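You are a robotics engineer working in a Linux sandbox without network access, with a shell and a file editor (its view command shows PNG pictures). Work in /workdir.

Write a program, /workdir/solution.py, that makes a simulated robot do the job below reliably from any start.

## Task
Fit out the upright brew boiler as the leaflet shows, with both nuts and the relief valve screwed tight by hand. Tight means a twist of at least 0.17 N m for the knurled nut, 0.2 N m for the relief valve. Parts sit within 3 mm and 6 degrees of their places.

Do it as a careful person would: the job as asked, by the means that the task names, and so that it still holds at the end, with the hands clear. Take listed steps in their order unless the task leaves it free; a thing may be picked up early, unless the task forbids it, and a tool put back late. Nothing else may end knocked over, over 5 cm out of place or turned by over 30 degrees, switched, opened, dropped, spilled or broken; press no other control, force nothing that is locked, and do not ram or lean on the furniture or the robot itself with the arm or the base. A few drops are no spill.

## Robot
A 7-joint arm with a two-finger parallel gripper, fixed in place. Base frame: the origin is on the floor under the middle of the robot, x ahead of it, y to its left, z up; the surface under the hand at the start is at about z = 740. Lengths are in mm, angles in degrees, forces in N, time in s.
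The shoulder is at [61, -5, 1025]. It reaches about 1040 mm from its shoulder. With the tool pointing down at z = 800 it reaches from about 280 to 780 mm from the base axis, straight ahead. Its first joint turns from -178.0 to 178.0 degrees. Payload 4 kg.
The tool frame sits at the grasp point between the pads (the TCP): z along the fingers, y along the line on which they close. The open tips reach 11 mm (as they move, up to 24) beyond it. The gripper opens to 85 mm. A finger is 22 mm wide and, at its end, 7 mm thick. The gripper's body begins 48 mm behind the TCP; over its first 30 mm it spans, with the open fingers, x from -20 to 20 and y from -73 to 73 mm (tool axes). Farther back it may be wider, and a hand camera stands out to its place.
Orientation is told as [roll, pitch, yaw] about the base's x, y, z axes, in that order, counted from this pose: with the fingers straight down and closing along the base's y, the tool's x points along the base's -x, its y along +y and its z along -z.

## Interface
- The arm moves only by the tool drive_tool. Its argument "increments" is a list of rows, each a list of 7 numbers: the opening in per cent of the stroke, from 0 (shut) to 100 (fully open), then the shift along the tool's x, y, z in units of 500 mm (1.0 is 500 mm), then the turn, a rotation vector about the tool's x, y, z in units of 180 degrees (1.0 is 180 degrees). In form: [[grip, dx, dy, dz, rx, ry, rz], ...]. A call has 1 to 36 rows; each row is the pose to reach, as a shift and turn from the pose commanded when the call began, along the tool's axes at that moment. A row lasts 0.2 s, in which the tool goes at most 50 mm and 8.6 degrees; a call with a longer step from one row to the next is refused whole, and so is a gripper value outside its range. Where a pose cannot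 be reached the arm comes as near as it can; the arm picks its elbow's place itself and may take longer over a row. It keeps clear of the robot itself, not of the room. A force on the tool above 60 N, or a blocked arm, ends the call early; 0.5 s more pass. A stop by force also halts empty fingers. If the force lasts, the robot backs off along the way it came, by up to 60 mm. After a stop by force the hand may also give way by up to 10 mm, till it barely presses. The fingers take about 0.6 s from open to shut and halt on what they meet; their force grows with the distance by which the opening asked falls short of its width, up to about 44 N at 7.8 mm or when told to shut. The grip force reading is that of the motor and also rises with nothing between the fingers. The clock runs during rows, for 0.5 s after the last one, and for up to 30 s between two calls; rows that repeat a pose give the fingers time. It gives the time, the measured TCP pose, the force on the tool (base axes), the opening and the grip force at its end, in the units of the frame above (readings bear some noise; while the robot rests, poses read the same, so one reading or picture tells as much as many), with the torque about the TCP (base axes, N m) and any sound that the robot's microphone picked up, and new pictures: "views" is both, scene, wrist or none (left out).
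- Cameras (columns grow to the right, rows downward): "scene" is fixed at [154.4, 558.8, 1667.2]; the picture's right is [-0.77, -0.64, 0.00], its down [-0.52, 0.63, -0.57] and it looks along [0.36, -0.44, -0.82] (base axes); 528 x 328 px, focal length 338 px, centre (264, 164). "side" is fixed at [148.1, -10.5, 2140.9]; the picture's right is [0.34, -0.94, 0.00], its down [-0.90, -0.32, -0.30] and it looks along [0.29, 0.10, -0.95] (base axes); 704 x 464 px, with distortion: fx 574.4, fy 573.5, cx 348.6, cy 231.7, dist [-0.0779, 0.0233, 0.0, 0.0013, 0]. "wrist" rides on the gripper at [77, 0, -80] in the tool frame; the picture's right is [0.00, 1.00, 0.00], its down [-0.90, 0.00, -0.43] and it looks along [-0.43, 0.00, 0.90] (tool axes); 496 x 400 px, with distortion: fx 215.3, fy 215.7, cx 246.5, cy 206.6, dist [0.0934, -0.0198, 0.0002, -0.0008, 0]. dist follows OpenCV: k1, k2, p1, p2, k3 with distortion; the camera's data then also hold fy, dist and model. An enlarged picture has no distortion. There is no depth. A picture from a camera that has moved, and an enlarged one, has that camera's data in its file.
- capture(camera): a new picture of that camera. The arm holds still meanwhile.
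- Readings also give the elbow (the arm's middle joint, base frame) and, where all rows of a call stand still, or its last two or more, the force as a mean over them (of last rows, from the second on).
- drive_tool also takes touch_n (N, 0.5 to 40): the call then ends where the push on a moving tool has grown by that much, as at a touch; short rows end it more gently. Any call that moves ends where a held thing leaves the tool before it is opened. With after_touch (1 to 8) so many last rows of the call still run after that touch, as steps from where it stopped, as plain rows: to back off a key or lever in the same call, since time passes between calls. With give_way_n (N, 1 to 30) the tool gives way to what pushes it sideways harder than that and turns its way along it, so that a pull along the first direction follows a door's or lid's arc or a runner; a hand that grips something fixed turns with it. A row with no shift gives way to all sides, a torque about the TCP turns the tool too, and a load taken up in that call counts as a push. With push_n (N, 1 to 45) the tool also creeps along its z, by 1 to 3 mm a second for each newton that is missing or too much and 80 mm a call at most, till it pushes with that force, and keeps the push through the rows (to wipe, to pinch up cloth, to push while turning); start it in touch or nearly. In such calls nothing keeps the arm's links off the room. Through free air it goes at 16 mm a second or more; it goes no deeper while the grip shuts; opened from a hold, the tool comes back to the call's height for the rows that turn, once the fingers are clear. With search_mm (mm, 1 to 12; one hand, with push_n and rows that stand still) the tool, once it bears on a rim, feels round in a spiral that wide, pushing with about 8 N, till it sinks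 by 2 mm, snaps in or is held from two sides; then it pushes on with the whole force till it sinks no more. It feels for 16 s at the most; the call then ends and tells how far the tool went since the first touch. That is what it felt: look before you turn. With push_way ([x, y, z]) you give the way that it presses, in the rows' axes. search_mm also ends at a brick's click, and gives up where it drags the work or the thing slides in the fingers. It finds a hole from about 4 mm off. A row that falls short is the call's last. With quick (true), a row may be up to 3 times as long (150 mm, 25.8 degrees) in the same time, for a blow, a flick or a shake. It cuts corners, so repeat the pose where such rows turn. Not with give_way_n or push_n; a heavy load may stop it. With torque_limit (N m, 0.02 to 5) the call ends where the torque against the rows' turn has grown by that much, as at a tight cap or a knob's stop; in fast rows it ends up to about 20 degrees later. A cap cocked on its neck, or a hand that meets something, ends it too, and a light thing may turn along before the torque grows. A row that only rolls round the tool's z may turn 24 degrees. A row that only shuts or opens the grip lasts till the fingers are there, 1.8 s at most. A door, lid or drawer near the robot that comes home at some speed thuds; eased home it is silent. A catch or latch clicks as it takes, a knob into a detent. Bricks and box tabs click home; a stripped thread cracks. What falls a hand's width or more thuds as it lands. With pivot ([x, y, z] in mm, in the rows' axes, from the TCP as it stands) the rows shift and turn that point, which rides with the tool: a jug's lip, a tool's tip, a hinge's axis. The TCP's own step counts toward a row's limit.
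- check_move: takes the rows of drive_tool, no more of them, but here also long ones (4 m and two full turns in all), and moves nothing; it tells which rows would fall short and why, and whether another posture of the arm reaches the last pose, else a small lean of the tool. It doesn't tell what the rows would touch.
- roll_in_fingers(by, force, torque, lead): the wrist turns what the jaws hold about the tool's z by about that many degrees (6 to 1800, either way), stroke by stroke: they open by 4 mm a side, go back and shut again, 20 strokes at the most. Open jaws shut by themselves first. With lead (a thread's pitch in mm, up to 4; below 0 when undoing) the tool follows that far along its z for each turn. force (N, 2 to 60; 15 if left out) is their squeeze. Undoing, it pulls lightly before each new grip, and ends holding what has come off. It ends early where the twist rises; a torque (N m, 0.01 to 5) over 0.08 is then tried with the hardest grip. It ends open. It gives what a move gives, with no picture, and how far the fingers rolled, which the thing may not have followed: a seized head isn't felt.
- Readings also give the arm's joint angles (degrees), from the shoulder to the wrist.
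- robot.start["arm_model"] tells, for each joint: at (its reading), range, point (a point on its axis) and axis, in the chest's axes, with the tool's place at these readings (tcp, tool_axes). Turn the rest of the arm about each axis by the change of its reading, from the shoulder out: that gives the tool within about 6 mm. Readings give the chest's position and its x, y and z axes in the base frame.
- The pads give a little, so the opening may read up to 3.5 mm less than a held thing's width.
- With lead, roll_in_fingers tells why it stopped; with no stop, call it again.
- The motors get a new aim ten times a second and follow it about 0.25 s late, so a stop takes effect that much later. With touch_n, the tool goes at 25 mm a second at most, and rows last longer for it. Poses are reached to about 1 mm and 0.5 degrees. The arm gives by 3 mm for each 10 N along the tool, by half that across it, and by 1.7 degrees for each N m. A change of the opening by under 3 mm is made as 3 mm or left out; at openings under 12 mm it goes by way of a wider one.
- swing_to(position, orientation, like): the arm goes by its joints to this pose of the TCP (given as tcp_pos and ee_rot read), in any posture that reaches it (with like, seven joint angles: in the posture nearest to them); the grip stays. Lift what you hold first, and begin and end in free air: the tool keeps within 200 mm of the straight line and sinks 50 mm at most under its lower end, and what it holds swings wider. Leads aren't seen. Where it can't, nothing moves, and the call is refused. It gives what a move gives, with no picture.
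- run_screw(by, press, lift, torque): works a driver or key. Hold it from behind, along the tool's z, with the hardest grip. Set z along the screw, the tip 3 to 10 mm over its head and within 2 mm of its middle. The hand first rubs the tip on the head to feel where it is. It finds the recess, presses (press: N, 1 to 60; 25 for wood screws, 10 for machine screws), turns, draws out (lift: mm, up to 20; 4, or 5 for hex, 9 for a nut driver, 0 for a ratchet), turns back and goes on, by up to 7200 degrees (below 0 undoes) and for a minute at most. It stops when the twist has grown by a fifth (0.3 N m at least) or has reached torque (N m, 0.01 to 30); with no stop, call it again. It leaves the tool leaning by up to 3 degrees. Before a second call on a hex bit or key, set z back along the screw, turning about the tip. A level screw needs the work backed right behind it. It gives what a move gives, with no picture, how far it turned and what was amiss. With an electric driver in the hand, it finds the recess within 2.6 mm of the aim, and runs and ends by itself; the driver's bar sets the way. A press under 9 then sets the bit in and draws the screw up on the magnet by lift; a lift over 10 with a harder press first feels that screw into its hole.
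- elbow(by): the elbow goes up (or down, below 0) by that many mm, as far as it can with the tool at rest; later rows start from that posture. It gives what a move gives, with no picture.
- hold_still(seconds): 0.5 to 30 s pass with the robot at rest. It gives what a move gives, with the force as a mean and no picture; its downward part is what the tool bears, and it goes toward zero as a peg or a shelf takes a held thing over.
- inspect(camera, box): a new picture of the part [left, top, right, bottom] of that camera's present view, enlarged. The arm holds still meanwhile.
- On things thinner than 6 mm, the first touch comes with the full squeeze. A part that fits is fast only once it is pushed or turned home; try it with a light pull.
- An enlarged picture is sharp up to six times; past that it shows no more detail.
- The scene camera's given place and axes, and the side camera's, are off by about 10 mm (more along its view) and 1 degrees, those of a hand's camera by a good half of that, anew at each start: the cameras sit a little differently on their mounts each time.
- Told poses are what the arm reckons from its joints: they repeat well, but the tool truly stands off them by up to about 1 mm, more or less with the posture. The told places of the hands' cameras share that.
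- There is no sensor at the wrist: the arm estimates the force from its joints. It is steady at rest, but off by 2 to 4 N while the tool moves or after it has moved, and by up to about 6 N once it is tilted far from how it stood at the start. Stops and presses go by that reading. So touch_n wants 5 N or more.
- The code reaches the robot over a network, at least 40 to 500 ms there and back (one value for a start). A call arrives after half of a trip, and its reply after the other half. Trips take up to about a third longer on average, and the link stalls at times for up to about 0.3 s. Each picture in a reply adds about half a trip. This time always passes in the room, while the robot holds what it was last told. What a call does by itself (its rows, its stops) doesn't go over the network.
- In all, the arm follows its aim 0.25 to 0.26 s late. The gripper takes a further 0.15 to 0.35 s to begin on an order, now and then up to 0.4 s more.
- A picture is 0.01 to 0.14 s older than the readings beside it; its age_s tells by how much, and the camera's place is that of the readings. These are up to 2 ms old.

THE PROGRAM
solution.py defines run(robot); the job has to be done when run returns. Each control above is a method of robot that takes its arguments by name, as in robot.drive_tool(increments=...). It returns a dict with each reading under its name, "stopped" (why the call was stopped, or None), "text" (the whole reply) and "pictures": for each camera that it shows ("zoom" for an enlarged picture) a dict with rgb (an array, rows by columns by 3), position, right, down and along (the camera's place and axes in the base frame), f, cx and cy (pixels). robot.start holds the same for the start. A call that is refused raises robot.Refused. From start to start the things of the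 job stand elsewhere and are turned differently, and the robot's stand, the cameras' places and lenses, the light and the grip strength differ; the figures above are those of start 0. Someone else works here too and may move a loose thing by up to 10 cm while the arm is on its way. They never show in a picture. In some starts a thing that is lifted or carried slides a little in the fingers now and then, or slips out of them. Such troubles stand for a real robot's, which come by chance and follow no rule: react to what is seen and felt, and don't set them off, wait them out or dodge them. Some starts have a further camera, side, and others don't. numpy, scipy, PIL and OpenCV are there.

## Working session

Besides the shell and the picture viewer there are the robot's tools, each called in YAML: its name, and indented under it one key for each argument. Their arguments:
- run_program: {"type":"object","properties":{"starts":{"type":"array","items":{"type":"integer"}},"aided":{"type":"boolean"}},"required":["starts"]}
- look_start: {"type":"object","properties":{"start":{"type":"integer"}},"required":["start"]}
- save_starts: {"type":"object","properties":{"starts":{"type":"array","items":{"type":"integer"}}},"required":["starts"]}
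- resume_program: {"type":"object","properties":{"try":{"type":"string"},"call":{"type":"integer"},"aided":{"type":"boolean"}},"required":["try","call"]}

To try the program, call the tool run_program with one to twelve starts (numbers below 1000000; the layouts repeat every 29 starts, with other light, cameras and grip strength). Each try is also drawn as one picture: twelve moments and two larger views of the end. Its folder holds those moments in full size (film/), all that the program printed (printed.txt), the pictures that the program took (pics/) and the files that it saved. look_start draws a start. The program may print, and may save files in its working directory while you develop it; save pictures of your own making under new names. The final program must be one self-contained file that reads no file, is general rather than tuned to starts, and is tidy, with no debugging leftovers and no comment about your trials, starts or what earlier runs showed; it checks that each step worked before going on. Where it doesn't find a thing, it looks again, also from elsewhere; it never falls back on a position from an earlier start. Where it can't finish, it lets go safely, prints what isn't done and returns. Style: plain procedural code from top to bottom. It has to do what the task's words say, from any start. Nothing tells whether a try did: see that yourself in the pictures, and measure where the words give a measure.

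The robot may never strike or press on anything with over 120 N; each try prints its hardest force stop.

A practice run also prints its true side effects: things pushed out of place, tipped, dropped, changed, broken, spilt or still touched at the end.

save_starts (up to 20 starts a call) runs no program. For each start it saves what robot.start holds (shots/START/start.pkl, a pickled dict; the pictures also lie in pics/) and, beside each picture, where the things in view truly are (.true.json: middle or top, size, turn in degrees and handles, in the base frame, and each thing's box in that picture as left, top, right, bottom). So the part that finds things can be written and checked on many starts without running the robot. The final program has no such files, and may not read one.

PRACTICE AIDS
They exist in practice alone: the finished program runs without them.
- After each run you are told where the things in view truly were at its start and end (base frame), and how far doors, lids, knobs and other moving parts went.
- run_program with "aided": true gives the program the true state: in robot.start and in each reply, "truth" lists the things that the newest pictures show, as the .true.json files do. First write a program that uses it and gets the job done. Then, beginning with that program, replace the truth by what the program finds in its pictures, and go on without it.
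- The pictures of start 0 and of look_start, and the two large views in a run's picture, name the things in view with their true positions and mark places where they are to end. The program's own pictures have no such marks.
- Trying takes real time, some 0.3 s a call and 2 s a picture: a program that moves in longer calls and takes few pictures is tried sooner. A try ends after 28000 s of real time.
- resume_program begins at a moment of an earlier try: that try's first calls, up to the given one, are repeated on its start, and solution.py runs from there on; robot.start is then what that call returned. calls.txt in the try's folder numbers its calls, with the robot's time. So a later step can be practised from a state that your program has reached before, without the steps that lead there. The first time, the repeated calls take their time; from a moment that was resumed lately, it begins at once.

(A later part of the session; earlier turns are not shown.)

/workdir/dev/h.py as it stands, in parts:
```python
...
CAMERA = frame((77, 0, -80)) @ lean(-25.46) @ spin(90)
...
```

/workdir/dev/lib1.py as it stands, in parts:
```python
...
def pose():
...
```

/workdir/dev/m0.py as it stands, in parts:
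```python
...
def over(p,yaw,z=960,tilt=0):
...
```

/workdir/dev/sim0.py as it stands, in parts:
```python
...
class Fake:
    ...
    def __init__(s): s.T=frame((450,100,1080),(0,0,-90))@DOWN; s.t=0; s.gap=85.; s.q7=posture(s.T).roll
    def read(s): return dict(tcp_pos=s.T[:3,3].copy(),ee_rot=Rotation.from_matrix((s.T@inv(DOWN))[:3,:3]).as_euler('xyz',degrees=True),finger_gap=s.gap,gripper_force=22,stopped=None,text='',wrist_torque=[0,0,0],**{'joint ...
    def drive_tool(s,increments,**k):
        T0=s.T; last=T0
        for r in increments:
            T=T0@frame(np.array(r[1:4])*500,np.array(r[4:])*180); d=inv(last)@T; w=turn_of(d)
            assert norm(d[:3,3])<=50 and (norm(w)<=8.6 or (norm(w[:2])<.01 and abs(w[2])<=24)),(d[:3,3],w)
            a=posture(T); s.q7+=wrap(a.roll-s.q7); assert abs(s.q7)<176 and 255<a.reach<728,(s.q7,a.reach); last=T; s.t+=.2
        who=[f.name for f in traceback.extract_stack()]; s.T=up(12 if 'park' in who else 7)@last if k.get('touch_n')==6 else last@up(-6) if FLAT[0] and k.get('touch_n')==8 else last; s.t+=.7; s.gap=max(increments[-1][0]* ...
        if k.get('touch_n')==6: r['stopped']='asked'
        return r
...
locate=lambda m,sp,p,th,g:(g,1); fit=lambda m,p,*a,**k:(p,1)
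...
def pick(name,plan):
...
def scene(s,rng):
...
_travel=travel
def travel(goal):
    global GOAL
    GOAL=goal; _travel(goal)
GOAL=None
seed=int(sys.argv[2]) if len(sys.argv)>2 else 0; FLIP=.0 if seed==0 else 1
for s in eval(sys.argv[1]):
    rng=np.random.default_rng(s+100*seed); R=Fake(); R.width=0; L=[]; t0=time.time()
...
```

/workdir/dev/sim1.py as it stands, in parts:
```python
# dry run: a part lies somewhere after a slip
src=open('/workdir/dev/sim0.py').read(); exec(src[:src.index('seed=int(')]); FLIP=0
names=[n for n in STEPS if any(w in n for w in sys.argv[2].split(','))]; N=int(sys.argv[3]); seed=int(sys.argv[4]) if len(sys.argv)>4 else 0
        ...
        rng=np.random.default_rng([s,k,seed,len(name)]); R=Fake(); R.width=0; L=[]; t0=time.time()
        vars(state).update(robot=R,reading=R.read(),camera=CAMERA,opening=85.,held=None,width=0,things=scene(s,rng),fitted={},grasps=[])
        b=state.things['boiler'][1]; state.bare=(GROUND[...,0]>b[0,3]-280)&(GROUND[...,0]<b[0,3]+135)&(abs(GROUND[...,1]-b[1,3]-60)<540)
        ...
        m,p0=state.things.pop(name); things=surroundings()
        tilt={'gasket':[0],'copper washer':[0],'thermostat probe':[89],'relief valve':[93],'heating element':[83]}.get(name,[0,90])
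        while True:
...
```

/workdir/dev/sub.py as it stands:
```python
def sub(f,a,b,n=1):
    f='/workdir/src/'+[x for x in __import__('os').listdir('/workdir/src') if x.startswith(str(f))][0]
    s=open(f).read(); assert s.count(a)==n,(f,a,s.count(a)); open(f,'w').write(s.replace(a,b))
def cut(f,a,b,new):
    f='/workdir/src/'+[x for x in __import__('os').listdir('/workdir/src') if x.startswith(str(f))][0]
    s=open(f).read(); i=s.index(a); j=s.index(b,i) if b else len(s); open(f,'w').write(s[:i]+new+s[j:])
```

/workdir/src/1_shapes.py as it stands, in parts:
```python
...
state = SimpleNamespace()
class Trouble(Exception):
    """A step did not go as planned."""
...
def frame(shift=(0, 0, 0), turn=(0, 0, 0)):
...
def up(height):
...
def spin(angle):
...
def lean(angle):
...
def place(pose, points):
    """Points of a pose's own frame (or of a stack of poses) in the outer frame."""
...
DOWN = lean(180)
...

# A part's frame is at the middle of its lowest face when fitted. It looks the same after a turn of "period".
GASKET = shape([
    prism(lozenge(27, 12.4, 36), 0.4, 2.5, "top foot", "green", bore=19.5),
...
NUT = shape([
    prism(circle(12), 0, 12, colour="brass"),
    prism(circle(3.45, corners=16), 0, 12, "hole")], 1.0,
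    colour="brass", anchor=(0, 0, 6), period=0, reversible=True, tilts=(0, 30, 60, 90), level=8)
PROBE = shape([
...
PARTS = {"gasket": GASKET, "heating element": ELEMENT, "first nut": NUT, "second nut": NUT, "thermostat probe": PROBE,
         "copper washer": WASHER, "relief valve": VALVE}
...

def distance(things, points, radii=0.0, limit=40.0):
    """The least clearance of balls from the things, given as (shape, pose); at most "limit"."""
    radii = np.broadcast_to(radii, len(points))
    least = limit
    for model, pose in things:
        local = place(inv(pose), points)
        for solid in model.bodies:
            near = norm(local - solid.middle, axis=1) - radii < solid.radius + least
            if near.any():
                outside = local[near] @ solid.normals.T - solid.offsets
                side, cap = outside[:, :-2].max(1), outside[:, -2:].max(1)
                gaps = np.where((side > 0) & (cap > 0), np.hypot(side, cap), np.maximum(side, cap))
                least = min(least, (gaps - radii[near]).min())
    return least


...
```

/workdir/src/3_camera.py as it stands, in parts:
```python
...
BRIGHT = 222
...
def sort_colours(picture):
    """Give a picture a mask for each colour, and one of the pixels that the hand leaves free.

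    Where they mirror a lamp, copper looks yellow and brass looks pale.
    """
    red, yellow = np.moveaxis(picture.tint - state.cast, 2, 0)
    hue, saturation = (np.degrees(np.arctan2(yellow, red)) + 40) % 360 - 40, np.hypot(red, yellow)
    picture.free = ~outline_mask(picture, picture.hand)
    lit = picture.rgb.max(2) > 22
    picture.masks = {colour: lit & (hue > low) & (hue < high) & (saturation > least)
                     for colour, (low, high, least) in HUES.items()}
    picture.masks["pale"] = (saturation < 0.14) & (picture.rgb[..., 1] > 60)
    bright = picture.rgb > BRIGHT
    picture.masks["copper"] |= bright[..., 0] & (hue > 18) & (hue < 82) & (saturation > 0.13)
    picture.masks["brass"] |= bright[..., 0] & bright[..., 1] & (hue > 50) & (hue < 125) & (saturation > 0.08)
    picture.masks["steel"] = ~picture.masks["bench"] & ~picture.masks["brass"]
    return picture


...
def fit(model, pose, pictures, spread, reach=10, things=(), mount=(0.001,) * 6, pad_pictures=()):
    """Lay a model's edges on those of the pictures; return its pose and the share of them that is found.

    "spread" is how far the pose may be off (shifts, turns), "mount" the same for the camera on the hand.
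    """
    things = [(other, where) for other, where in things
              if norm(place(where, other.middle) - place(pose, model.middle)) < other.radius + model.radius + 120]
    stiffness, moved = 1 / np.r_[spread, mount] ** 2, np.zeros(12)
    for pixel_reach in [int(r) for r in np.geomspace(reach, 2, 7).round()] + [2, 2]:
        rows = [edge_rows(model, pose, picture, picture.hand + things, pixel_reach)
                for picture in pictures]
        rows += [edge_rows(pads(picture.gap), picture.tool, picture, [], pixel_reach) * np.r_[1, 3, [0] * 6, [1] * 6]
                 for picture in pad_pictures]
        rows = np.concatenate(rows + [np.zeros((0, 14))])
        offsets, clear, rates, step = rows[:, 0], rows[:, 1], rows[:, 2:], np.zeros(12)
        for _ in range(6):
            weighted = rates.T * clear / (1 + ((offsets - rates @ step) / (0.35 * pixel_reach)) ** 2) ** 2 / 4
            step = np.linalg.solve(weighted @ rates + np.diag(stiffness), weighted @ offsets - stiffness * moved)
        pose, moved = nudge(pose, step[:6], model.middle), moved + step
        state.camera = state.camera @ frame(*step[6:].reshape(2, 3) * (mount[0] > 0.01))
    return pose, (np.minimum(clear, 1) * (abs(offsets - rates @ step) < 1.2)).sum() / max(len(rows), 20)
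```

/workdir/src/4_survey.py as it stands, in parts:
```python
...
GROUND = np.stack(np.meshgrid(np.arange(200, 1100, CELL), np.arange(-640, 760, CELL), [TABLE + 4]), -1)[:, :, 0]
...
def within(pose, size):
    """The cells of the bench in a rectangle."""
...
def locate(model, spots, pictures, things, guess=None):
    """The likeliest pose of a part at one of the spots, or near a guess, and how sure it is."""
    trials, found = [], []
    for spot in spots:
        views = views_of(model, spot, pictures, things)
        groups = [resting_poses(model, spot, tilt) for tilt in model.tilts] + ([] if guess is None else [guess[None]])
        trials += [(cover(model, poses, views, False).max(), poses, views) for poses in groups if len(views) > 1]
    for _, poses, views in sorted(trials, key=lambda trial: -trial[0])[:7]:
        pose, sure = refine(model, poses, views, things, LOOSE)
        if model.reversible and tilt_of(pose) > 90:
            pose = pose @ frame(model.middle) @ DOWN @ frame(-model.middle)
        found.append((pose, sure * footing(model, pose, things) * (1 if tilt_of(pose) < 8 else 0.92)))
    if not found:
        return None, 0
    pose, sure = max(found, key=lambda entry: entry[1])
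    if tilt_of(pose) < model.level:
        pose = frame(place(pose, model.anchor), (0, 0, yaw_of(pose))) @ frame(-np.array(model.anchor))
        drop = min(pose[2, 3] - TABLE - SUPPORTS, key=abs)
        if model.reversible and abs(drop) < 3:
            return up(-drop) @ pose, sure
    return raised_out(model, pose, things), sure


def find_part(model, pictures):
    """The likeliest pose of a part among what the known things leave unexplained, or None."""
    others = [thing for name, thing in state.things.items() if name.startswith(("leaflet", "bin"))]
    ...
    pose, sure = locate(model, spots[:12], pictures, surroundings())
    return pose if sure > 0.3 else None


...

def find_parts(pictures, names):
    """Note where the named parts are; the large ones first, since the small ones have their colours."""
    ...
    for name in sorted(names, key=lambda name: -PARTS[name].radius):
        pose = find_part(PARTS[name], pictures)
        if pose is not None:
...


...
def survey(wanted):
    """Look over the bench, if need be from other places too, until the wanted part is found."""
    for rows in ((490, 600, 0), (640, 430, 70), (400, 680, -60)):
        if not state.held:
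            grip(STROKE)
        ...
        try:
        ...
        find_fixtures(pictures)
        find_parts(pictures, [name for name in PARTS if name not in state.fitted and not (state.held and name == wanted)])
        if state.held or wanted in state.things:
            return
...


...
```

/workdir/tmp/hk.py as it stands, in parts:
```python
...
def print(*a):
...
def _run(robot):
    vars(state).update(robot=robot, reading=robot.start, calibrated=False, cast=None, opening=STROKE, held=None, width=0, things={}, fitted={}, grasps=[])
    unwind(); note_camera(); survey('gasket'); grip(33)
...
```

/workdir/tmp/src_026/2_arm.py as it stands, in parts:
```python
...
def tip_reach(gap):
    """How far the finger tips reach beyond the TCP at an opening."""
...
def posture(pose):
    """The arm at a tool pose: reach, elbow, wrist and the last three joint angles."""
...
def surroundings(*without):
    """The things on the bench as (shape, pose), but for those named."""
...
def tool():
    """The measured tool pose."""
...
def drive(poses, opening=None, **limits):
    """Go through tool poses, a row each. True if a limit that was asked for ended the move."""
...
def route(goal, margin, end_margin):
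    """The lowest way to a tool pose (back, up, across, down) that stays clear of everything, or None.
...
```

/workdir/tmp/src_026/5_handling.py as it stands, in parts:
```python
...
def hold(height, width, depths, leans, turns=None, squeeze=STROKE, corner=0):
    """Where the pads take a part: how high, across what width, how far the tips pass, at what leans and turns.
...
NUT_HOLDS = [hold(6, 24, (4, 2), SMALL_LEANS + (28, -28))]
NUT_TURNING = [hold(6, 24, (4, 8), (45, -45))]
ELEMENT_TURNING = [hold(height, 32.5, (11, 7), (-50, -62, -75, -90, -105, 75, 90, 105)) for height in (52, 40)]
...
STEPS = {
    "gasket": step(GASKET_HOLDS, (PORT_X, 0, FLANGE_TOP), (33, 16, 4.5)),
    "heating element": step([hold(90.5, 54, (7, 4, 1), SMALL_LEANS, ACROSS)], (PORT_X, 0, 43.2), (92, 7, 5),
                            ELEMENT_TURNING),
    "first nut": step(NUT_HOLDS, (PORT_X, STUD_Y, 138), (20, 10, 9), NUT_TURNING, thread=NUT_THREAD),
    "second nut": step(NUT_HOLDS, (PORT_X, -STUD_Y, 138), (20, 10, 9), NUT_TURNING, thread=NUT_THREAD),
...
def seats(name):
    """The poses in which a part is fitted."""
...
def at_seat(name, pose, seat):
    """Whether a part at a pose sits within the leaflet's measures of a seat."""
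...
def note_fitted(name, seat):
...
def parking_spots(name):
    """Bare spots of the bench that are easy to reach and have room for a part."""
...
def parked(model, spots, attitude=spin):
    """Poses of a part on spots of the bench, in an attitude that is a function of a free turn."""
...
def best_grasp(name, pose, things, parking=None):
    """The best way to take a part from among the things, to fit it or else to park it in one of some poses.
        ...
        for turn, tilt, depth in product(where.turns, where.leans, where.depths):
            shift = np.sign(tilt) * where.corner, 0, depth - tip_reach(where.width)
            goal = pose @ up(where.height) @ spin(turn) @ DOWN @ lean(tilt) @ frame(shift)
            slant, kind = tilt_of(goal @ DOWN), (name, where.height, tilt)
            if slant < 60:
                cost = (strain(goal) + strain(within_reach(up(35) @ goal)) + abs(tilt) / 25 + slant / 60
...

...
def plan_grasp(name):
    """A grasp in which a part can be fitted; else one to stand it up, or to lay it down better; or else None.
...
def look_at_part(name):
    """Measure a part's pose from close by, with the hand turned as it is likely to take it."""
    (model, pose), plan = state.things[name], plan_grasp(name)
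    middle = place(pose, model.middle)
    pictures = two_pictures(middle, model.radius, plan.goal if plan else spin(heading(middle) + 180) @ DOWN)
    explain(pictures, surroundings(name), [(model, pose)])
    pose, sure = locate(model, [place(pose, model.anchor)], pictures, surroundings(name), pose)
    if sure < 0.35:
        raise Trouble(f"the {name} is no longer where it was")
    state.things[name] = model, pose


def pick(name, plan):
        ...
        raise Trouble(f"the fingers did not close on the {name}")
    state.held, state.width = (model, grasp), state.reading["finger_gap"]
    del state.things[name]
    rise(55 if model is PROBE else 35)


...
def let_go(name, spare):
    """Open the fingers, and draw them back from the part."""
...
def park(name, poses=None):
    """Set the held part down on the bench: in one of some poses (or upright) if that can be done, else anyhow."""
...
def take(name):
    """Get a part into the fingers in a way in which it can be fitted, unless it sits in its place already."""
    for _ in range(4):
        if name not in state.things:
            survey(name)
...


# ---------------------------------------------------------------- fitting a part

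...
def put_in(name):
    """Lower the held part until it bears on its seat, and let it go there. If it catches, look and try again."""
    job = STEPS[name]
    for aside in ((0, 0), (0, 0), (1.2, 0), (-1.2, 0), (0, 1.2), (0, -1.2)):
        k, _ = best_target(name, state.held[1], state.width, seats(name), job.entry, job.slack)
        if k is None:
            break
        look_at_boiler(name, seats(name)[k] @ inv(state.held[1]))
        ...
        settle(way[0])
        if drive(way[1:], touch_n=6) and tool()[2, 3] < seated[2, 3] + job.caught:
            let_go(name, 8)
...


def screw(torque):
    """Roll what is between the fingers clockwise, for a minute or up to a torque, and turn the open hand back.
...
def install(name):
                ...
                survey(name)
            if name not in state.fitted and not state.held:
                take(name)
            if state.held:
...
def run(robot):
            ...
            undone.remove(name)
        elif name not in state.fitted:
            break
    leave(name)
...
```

View /workdir/tmp/m.png

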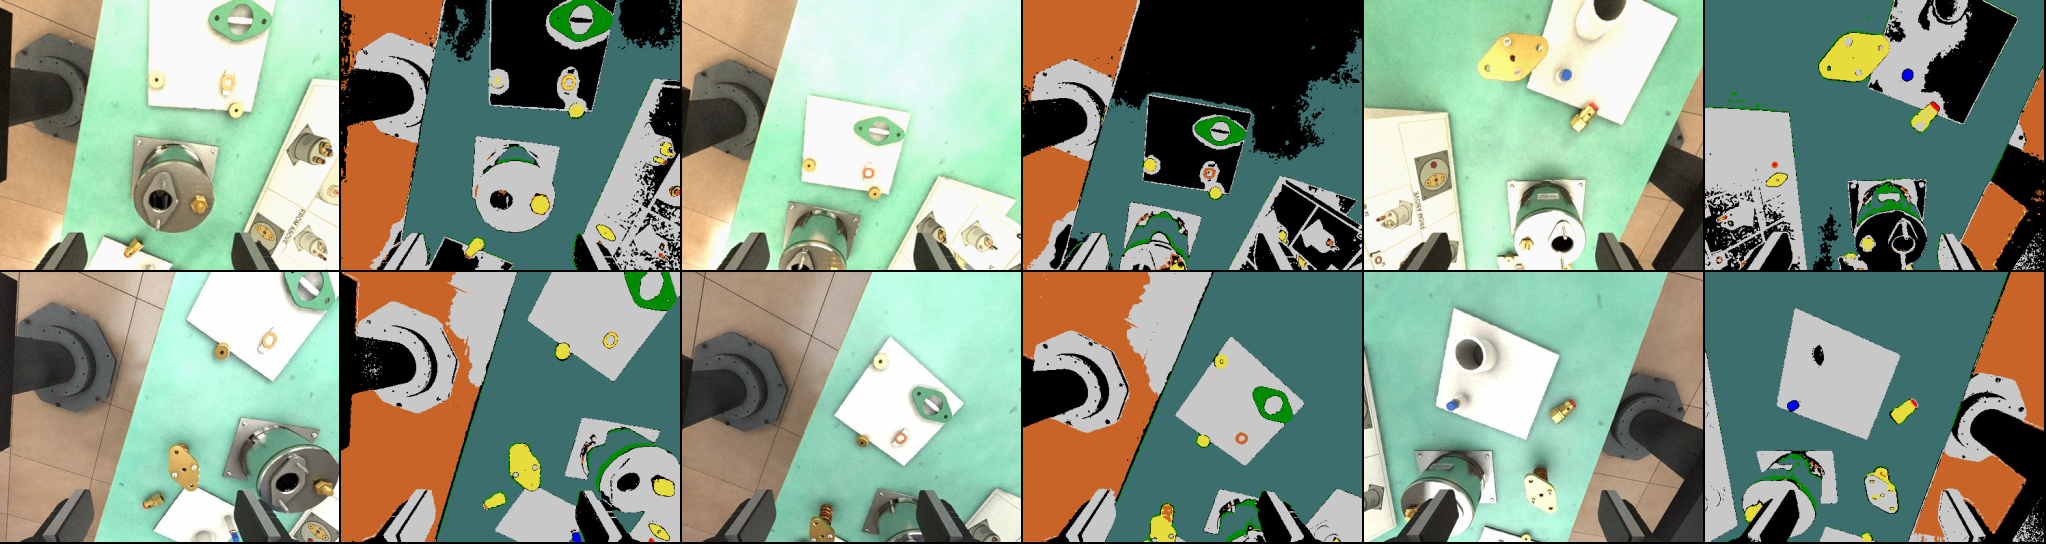

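```bash
cd /workdir && cat > /tmp/ed.py <<'E'
exec(open('/workdir/dev/sub.py').read())
cut(3,'''    picture.masks["pale"] = (saturation''','''    picture.masks["steel"]''','''    bright = picture.rgb > BRIGHT
    picture.masks["copper"] |= bright[..., 0] & (hue > 18) & (hue < 82) & (saturation > 0.13)
    picture.masks["brass"] |= bright[..., 0] & bright[..., 1] & (hue > 50) & (hue < 125) & (saturation > 0.08)
    picture.masks["bench"] |= bright[..., 1] & (red < -0.16) & (hue > 180)
    picture.masks["pale"] = (saturation < 0.14) & (picture.rgb[..., 1] > 60) | bright.all(2)
''')
sub(3,'''    Where they mirror a lamp, copper looks yellow and brass looks pale.
''','''    Where the picture is too bright, copper looks yellow, brass pale and the bench bluish.
''')
sub(4,'''def find_part(model, pictures):
    """The likeliest pose of a part among what the known things leave unexplained, or None."""''','''def find_part(model, pictures, least):
    """The likeliest pose of a part among what the known things leave unexplained, if it is sure enough."""''')
sub(4,'return pose if sure > 0.3 else None','return pose if sure > least else None')
sub(4,'def find_parts(pictures, names):','def find_parts(pictures, names, least=0.3):')
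sub(4,'find_part(PARTS[name], pictures)','find_part(PARTS[name], pictures, least)')
sub(4,'''    """Look over the bench, if need be from other places too, until the wanted part is found."""
    for rows in ((490, 600, 0), (640, 430, 70), (400, 680, -60)):
''','''    """Look over the bench until the wanted part is found: if need be from other places, and for fainter signs."""
    for *rows, least in ((490, 600, 0, 0.3), (640, 430, 70, 0.25), (400, 680, -60, 0.16)):
''')
sub(4,'''        find_parts(pictures, [name for name in PARTS if name not in state.fitted and not (state.held and name == wanted)])
''','''        loose = [name for name in PARTS if name not in state.fitted and not (state.held and name == wanted)]
        find_parts(pictures, loose, least)
''')
E
python3 /tmp/ed.py; export OPENBLAS_NUM_THREADS=1; (EV=B python3 dev/ev.py 1.5 027_start36 027_start29 026_start5 026_start7 > tmp/ev1.txt 2>&1 & EV=B python3 dev/ev.py 1.2 026_start11 > tmp/ev2.txt 2>&1;  EV=B python3 dev/ev.py 0.55 026_start8 027_start38 026_start3 >> tmp/ev2.txt 2>&1; wait); cat tmp/ev1.txt; echo; cat tmp/ev2.txt
```

```text
027 36 B1 brd2 ele .54 gas .76 pro .48 val .66 nut .67 nut .61 was .75 | gas .79 ele .66 nut .65 nut .64 pro .70 was .74 val .61
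027 29 B1 brd2 ele .69 gas .71 pro .48 val .61 nut .84 nut .71!(2,12) was .73 | gas .74 ele .66 nut .62 nut .59 pro .67 was .68 val .60
026 5 B1 brd2 ele .66 gas .70 pro .54 val .62 nut .45 nut .64 was .74 | gas .79 ele .65 nut .56 nut .65 pro .66 pro .68 was .77 was .59 val .61 val .58
026 7 B0 brd2 ele .60 gas .62 pro .37!(10,7) val .61 nut .64 nut .67 was .67 | gas .78 ele .60 nut .59 nut .58 nut .54 nut .52 pro .55 was .68 val .57 val .59

026 11 B1 brd2 ele .48 gas .68 pro .51 val .66 nut .75 nut .29!MISS was .52 | gas .75 ele .45 nut .36
026 8 B0 brd2 ele .66 gas .81 pro .47 val .57 nut .84 nut .63 was .84 | gas .78 ele .64 nut .61 nut .50 pro .65 was .74 val .57
027 38 B1 brd2 ele .34!(9,1) gas .82 pro .52 val .57 nut .83 nut .82 was .76 | gas .77 ele .56 nut .58 nut .67 nut .00!MISS was .75 val .57
026 3 B1 brd2 ele .67 gas .79 pro .46 val .58 nut .78 nut .66 was .82 | gas .77 ele .62 nut .54 nut .62 pro .62 was .69 val .58 val .62
```

```bash
cd /workdir && cat > /tmp/ed.py <<'E'
exec(open('/workdir/dev/sub.py').read())
sub(2,'''def travel(goal):
    path = route(goal, 22, 22) or route(goal, 10, 10) or route(goal, 10, 2)
    if path is None:
        raise Trouble("no clear way for the hand")
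    drive(path + [goal])
''','''def lift_elbow():
    """Bring the elbow back up if it has sunk to a side, as it does when the hand turns."""
    if norm(state.reading["elbow"] - posture(tool()).elbow) > 90:
        with suppress(state.robot.Refused):
            state.reading = state.robot.elbow(by=300)


def travel(goal):
    """Take the hand to a pose on a clear way, with the elbow up."""
    lift_elbow()
    path = route(goal, 22, 22) or route(goal, 10, 10) or route(goal, 10, 2)
    if path is None:
        raise Trouble("no clear way for the hand")
    drive(path + [goal])
    lift_elbow()
''')
sub(1,'tilts=(0, 30, 60, 90), level=8','tilts=(0, 30, 90, 60), level=8')
sub(1,'''# A part's frame is at the middle of its lowest face when fitted. It looks the same after a turn of "period".
''','''# A part's frame is at the middle of its lowest face when fitted. It looks the same after a turn of "period", and
# upside down if "reversible". It may rest at any of its "tilts", and counts as level below "level".
''')
sub(1,'''def distance(things, points''','''def flipped(model, pose):
    """A part's pose, turned upside down in its place."""
    return pose @ frame(model.middle) @ DOWN @ frame(-model.middle)


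def distance(things, points''')
sub(4,'pose = pose @ frame(model.middle) @ DOWN @ frame(-model.middle)','pose = flipped(model, pose)')
sub(5,'''        raise Trouble(f"the {name} is no longer where it was")
    state.things[name] = model, pose
''','''        raise Trouble(f"the {name} is no longer where it was")
    state.things[name] = model, flipped(model, seen) if model.reversible and seen[:3, 2] @ pose[:3, 2] < 0 else seen
''')
sub(5,'''    pose, sure = locate(model, [place(pose, model.anchor)], pictures, surroundings(name), pose)
    if sure < 0.35:''','''    seen, sure = locate(model, [place(pose, model.anchor)], pictures, surroundings(name), pose)
    if sure < 0.3:''')
sub(5,'''    """Measure a part's pose from close by, with the hand turned as it is likely to take it."""''',
'''    """Measure a part's pose from close by, with the hand turned as it is likely to take it.

    A part that looks the same on both sides keeps the side up that it is known to have.
    """''')
sub(5,'''            shift = np.sign(tilt) * where.corner, 0, depth - tip_reach(where.width)
            goal = pose @ up(where.height) @ spin(turn) @ DOWN @ lean(tilt) @ frame(shift)
''','''            goal = pose @ up(where.height) @ spin(turn) @ DOWN @ lean(tilt)
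            goal = goal @ frame((np.sign(goal[2, 0]) * where.corner, 0, depth - tip_reach(where.width)))
''')
sub(5,'NUT_TURNING = [hold(6, 24, (4, 8), (45, -45))]','NUT_TURNING = [hold(6, 24, (4, 8), (45, -45)), hold(6, 24, (2,), (135, -135, 125, -125), corner=6)]')
sub(5,'''    state.held, state.width = (model, grasp), state.reading["finger_gap"]
''','''    state.held, state.width, state.parking = (model, grasp), state.reading["finger_gap"], plan.parking
''')
cut(5,'''    for _ in range(4):
        if name not in state.things:''','''# ---------------------------------------------------------------- fitting a part''','''    for _ in range(6):
        if state.held and state.parking is None:
            return
        if state.held:
            park(name, state.parking)
        if name not in state.things:
            survey(name)
        look_at_part(name)
        for seat in seats(name):
            if at_seat(name, state.things[name][1], seat):
                note_fitted(name, seat)
                return
        plan = plan_grasp(name)
        if plan is None:
            raise Trouble(f"the {name} cannot be grasped as it lies")
        pick(name, plan)
    raise Trouble(f"the {name} would not stand up")


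''')
sub(5,'''            if name not in state.fitted and not state.held:
''','''            if name not in state.fitted:
''')
sub(5,'''    """Lower the held part until it bears on its seat, and let it go there. If it catches, look and try again."""
    job = STEPS[name]
''','''    """Lower the held part until it bears on its seat, and let it go there. If it catches, look and try again.

    A nut bears on the start of its thread. If it slides past that, it is upside down and has to be turned over.
    """
    job = STEPS[name]
''')
cut(5,'''        if drive(way[1:], touch_n=6) and''','''def screw(''','''        height = (tool() - seated)[2, 3] if drive(way[1:], touch_n=6) else np.inf
        upside_down = PARTS[name] is NUT and height < 2.5
        if height < job.caught and not upside_down:
            let_go(name, 8)
            note_fitted(name, seats(name)[k])
            return
        drive([pose for pose in way[::-3] if pose[2, 3] > tool()[2, 3]] + [way[0]])
        if upside_down:
            state.held, state.parking = (NUT, flipped(NUT, state.held[1])), []
            raise Trouble(f"the {name} is upside down")
    state.parking = []
    raise Trouble(f"the {name} would not go in")


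''')
sub(5,'''width=0, things={}, fitted={}, grasps=[])''','''width=0, parking=None, things={}, fitted={}, grasps=[])''')
E
python3 /tmp/ed.py && sed -i "s/s.T\[:3,3\].copy(),ee_rot/s.T[:3,3].copy(),elbow=posture(s.T).elbow,ee_rot/; s/fitted={},grasps=\[\]/fitted={},grasps=[],parking=None/" dev/sim0.py dev/sim1.py && sed -i "s/up(12 if 'park' in who else 7)@last/up(12 if 'park' in who else 12 if state.held[0] is NUT else 7)@last/" dev/sim0.py && sed -i "s/.get(name,\[0,90\])/.get(name,[0,90,180])/" dev/sim1.py && export OPENBLAS_NUM_THREADS=1 && (timeout 570 python3 dev/sim1.py "range(0,20)" first 3 > tmp/a.txt 2>&1 & timeout 570 python3 dev/sim1.py "range(0,20)" gasket,washer 2 > tmp/b.txt 2>&1; wait); cat tmp/a.txt tmp/b.txt | cut -c1-250
```

```text
0 1 first nut z 0 tilt 180 r 325 [391. 420.] [] Trouble('the first nut cannot be grasped as it lies') ['take'] cpu 11
1 0 first nut z 0 tilt 90 r 207 [476. 320.] [] Trouble('no clear way for the hand') ['take', 'pick', 'pick', 'travel', 'travel'] cpu 1
2 0 first nut z 120 tilt 180 r 23 [543. 123.] [] Trouble('the first nut cannot be grasped as it lies') ['take'] cpu 5
2 2 first nut z 0 tilt 180 r 122 [450. 164.] [] Trouble('the first nut cannot be grasped as it lies') ['take'] cpu 6
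3 0 first nut z 0 tilt 180 r 110 [440. 272.] [] Trouble('the first nut cannot be grasped as it lies') ['take'] cpu 5
3 1 first nut z 0 tilt 180 r 147 [434. 323.] [] Trouble('the first nut cannot be grasped as it lies') ['take'] cpu 7
5 0 first nut z 8 tilt 90 r 189 [679. 316.] [] Trouble('the first nut cannot be grasped as it lies') ['take'] cpu 4
5 2 first nut z 0 tilt 180 r 345 [663. 472.] [] Trouble('the first nut cannot be grasped as it lies') ['take'] cpu 5
6 0 first nut z 120 tilt 90 r 26 [734.  30.] [] Trouble('the first nut cannot be grasped as it lies') ['take'] cpu 3
6 1 first nut z 0 tilt 90 r 150 [582.  96.] [] Trouble('the first nut cannot be grasped as it lies') ['take'] cpu 3
6 2 first nut z 8 tilt 180 r 245 [557. 210.] [] Trouble('the first nut cannot be grasped as it lies') ['take'] cpu 6
7 1 first nut z 120 tilt 180 r 64 [580.   6.] [] Trouble('the first nut cannot be grasped as it lies') ['take'] cpu 8
7 2 first nut z 0 tilt 180 r 141 [406. 111.] [] Trouble('the first nut cannot be grasped as it lies') ['take'] cpu 5
8 2 first nut z 0 tilt 180 r 271 [451. 292.] [] Trouble('the first nut cannot be grasped as it lies') ['take'] cpu 9
9 0 first nut z 0 tilt 180 r 159 [767. 123.] [] Trouble('the first nut cannot be grasped as it lies') ['take'] cpu 4
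9 2 first nut z 0 tilt 180 r 89 [628.  14.] [] Trouble('the first nut cannot be grasped as it lies') ['take'] cpu 4
11 0 first nut z 0 tilt 90 r 154 [672. 234.] [] Trouble('the first nut cannot be grasped as it lies') ['take'] cpu 3
11 1 first nut z 0 tilt 90 r 116 [673.  -6.] [] Trouble('the first nut cannot be grasped as it lies') ['take'] cpu 4
12 2 first nut z 8 tilt 180 r 280 [524. 371.] [] Trouble('the first nut cannot be grasped as it lies') ['take'] cpu 7
15 1 first nut z 0 tilt 180 r 223 [413. 208.] [] Trouble('the first nut cannot be grasped as it lies') ['take'] cpu 5
15 2 first nut z 8 tilt 90 r 168 [539. 208.] [] Trouble('no clear way for the hand') ['take', 'pick', 'pick', 'travel', 'travel'] cpu 1
16 2 first nut z 8 tilt 180 r 168 [483. 220.] [] Trouble('the first nut cannot be grasped as it lies') ['take'] cpu 9
17 1 first nut z 0 tilt 180 r 124 [609. 187.] [] Trouble('the first nut cannot be grasped as it lies') ['take'] cpu 5
17 2 first nut z 120 tilt 180 r 53 [643.  18.] [] Trouble('the first nut cannot be grasped as it lies') ['take'] cpu 5
18 2 first nut z 0 tilt 180 r 142 [486. 240.] [] Trouble('the first nut cannot be grasped as it lies') ['take'] cpu 6
19 0 first nut z 0 tilt 90 r 98 [725. 206.] [] Trouble('the first nut cannot be grasped as it lies') ['take'] cpu 4
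19 2 first nut z 0 tilt 90 r 101 [743. 209.] [] Trouble('the first nut cannot be grasped as it lies') ['take'] cpu 4
[(('first nut', 'FAIL'), 27), (('first nut', 'ok'), 33)]
4 0 gasket z 0 tilt 0 r 100 [608.  80.] [] Trouble('the gasket cannot be grasped as it lies') ['take'] cpu 1
5 0 gasket z 0 tilt 0 r 139 [719. 267.] [] Trouble('the gasket cannot be grasped as it lies') ['take'] cpu 1
5 1 copper washer z 0 tilt 0 r 105 [763. 215.] [] Trouble('the copper washer cannot be grasped as it lies') ['take'] cpu 2
11 0 gasket z 0 tilt 0 r 195 [697. 284.] [] Trouble('the gasket cannot be grasped as it lies') ['take'] cpu 1
19 1 gasket z 0 tilt 0 r 236 [808. 332.] [] Trouble('the gasket cannot be grasped as it lies') ['take'] cpu 0
[(('copper washer', 'FAIL'), 1), (('copper washer', 'ok'), 39), (('gasket', 'FAIL'), 4), (('gasket', 'ok'), 36)]
```

```bash
cd /workdir && cat > /tmp/t.py <<'E'
import sys; sys.argv=['']
src=open('/workdir/dev/sim0.py').read(); exec(src[:src.index('seed=int(')]); FLIP=0
for s in (0,5,8):
    rng=np.random.default_rng(0); R=Fake(); R.width=0; L=[]
    vars(state).update(robot=R,reading=R.read(),camera=CAMERA,opening=85.,held=None,width=0,things=scene(s,rng),fitted={},grasps=[],parking=None)
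    b=state.things['boiler'][1]; state.bare=(GROUND[...,0]>b[0,3]-280)&(GROUND[...,0]<b[0,3]+135)&(abs(GROUND[...,1]-b[1,3]-60)<540)
    for n,z in (('boiler',(180,150)),('board 1',(175,195)),('board 2',(175,195))): state.bare&=~within(state.things[n][1],z)
    name='first nut'; spots=parking_spots(name); things=surroundings(name); up_=parked(NUT,spots)
    for spot in spots:
        out=[]
        for d in (0,90,180,270):
            ly=lambda t: spin(d)@lean(90)@spin(t)
            p=best_grasp(name,parked(NUT,[spot],ly)[0],things,up_)
            q=best_grasp(name,flipped(NUT,parked(NUT,[spot])[0]),things,parked(NUT,spots,ly))
            out.append('%d:%s/%s'%(d,p and p.kind[2],q and q.kind[2]))
        print(s,spot,out)
E
OPENBLAS_NUM_THREADS=1 python3 /tmp/t.py
```

```text
0 [ 416. -216.  744.] ['0:45/-125', '90:-45/-135', '180:None/-135', '270:45/-135']
0 [416.  88. 744.] ['0:None/-125', '90:45/135', '180:None/-135', '270:45/135']
0 [416. 572. 744.] ['0:None/-125', '90:45/-135', '180:None/-135', '270:-45/-135']
0 [ 404. -124.  744.] ['0:None/-125', '90:45/135', '180:None/-135', '270:45/135']
0 [396. 216. 744.] ['0:45/-125', '90:45/135', '180:None/-135', '270:45/135']
0 [504. 600. 744.] ['0:None/-125', '90:None/-135', '180:None/-135', '270:None/-135']
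0 [400. -32. 744.] ['0:None/None', '90:45/135', '180:None/-135', '270:45/135']
5 [528. 144. 744.] ['0:None/-125', '90:-45/135', '180:None/-125', '270:-45/135']
5 [ 592. -252.  744.] ['0:None/-125', '90:-45/-135', '180:None/-125', '270:-45/-135']
5 [532. 532. 744.] ['0:None/-125', '90:None/-135', '180:None/-125', '270:None/-135']
5 [504.  56. 744.] ['0:None/-125', '90:45/135', '180:None/-125', '270:None/135']
5 [ 504. -272.  744.] ['0:None/-125', '90:None/135', '180:None/-125', '270:-45/135']
5 [624. 528. 744.] ['0:None/-125', '90:None/-135', '180:None/-125', '270:None/-135']
5 [532. 624. 744.] ['0:None/-125', '90:None/-135', '180:None/-125', '270:None/-135']
8 [368. 368. 744.] ['0:None/None', '90:45/135', '180:None/-135', '270:45/135']
8 [360. 460. 744.] ['0:None/None', '90:45/135', '180:None/-135', '270:-45/135']
8 [ 348. -352.  744.] ['0:45/None', '90:-45/135', '180:None/-135', '270:45/135']
8 [448. 440. 744.] ['0:None/None', '90:45/135', '180:None/-135', '270:-45/135']
8 [392. 144. 744.] ['0:None/None', '90:45/135', '180:None/-135', '270:None/135']
8 [352. 276. 744.] ['0:45/None', '90:45/135', '180:None/-135', '270:45/135']
8 [420. 528. 744.] ['0:None/None', '90:45/-135', '180:None/-135', '270:-45/-135']
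```

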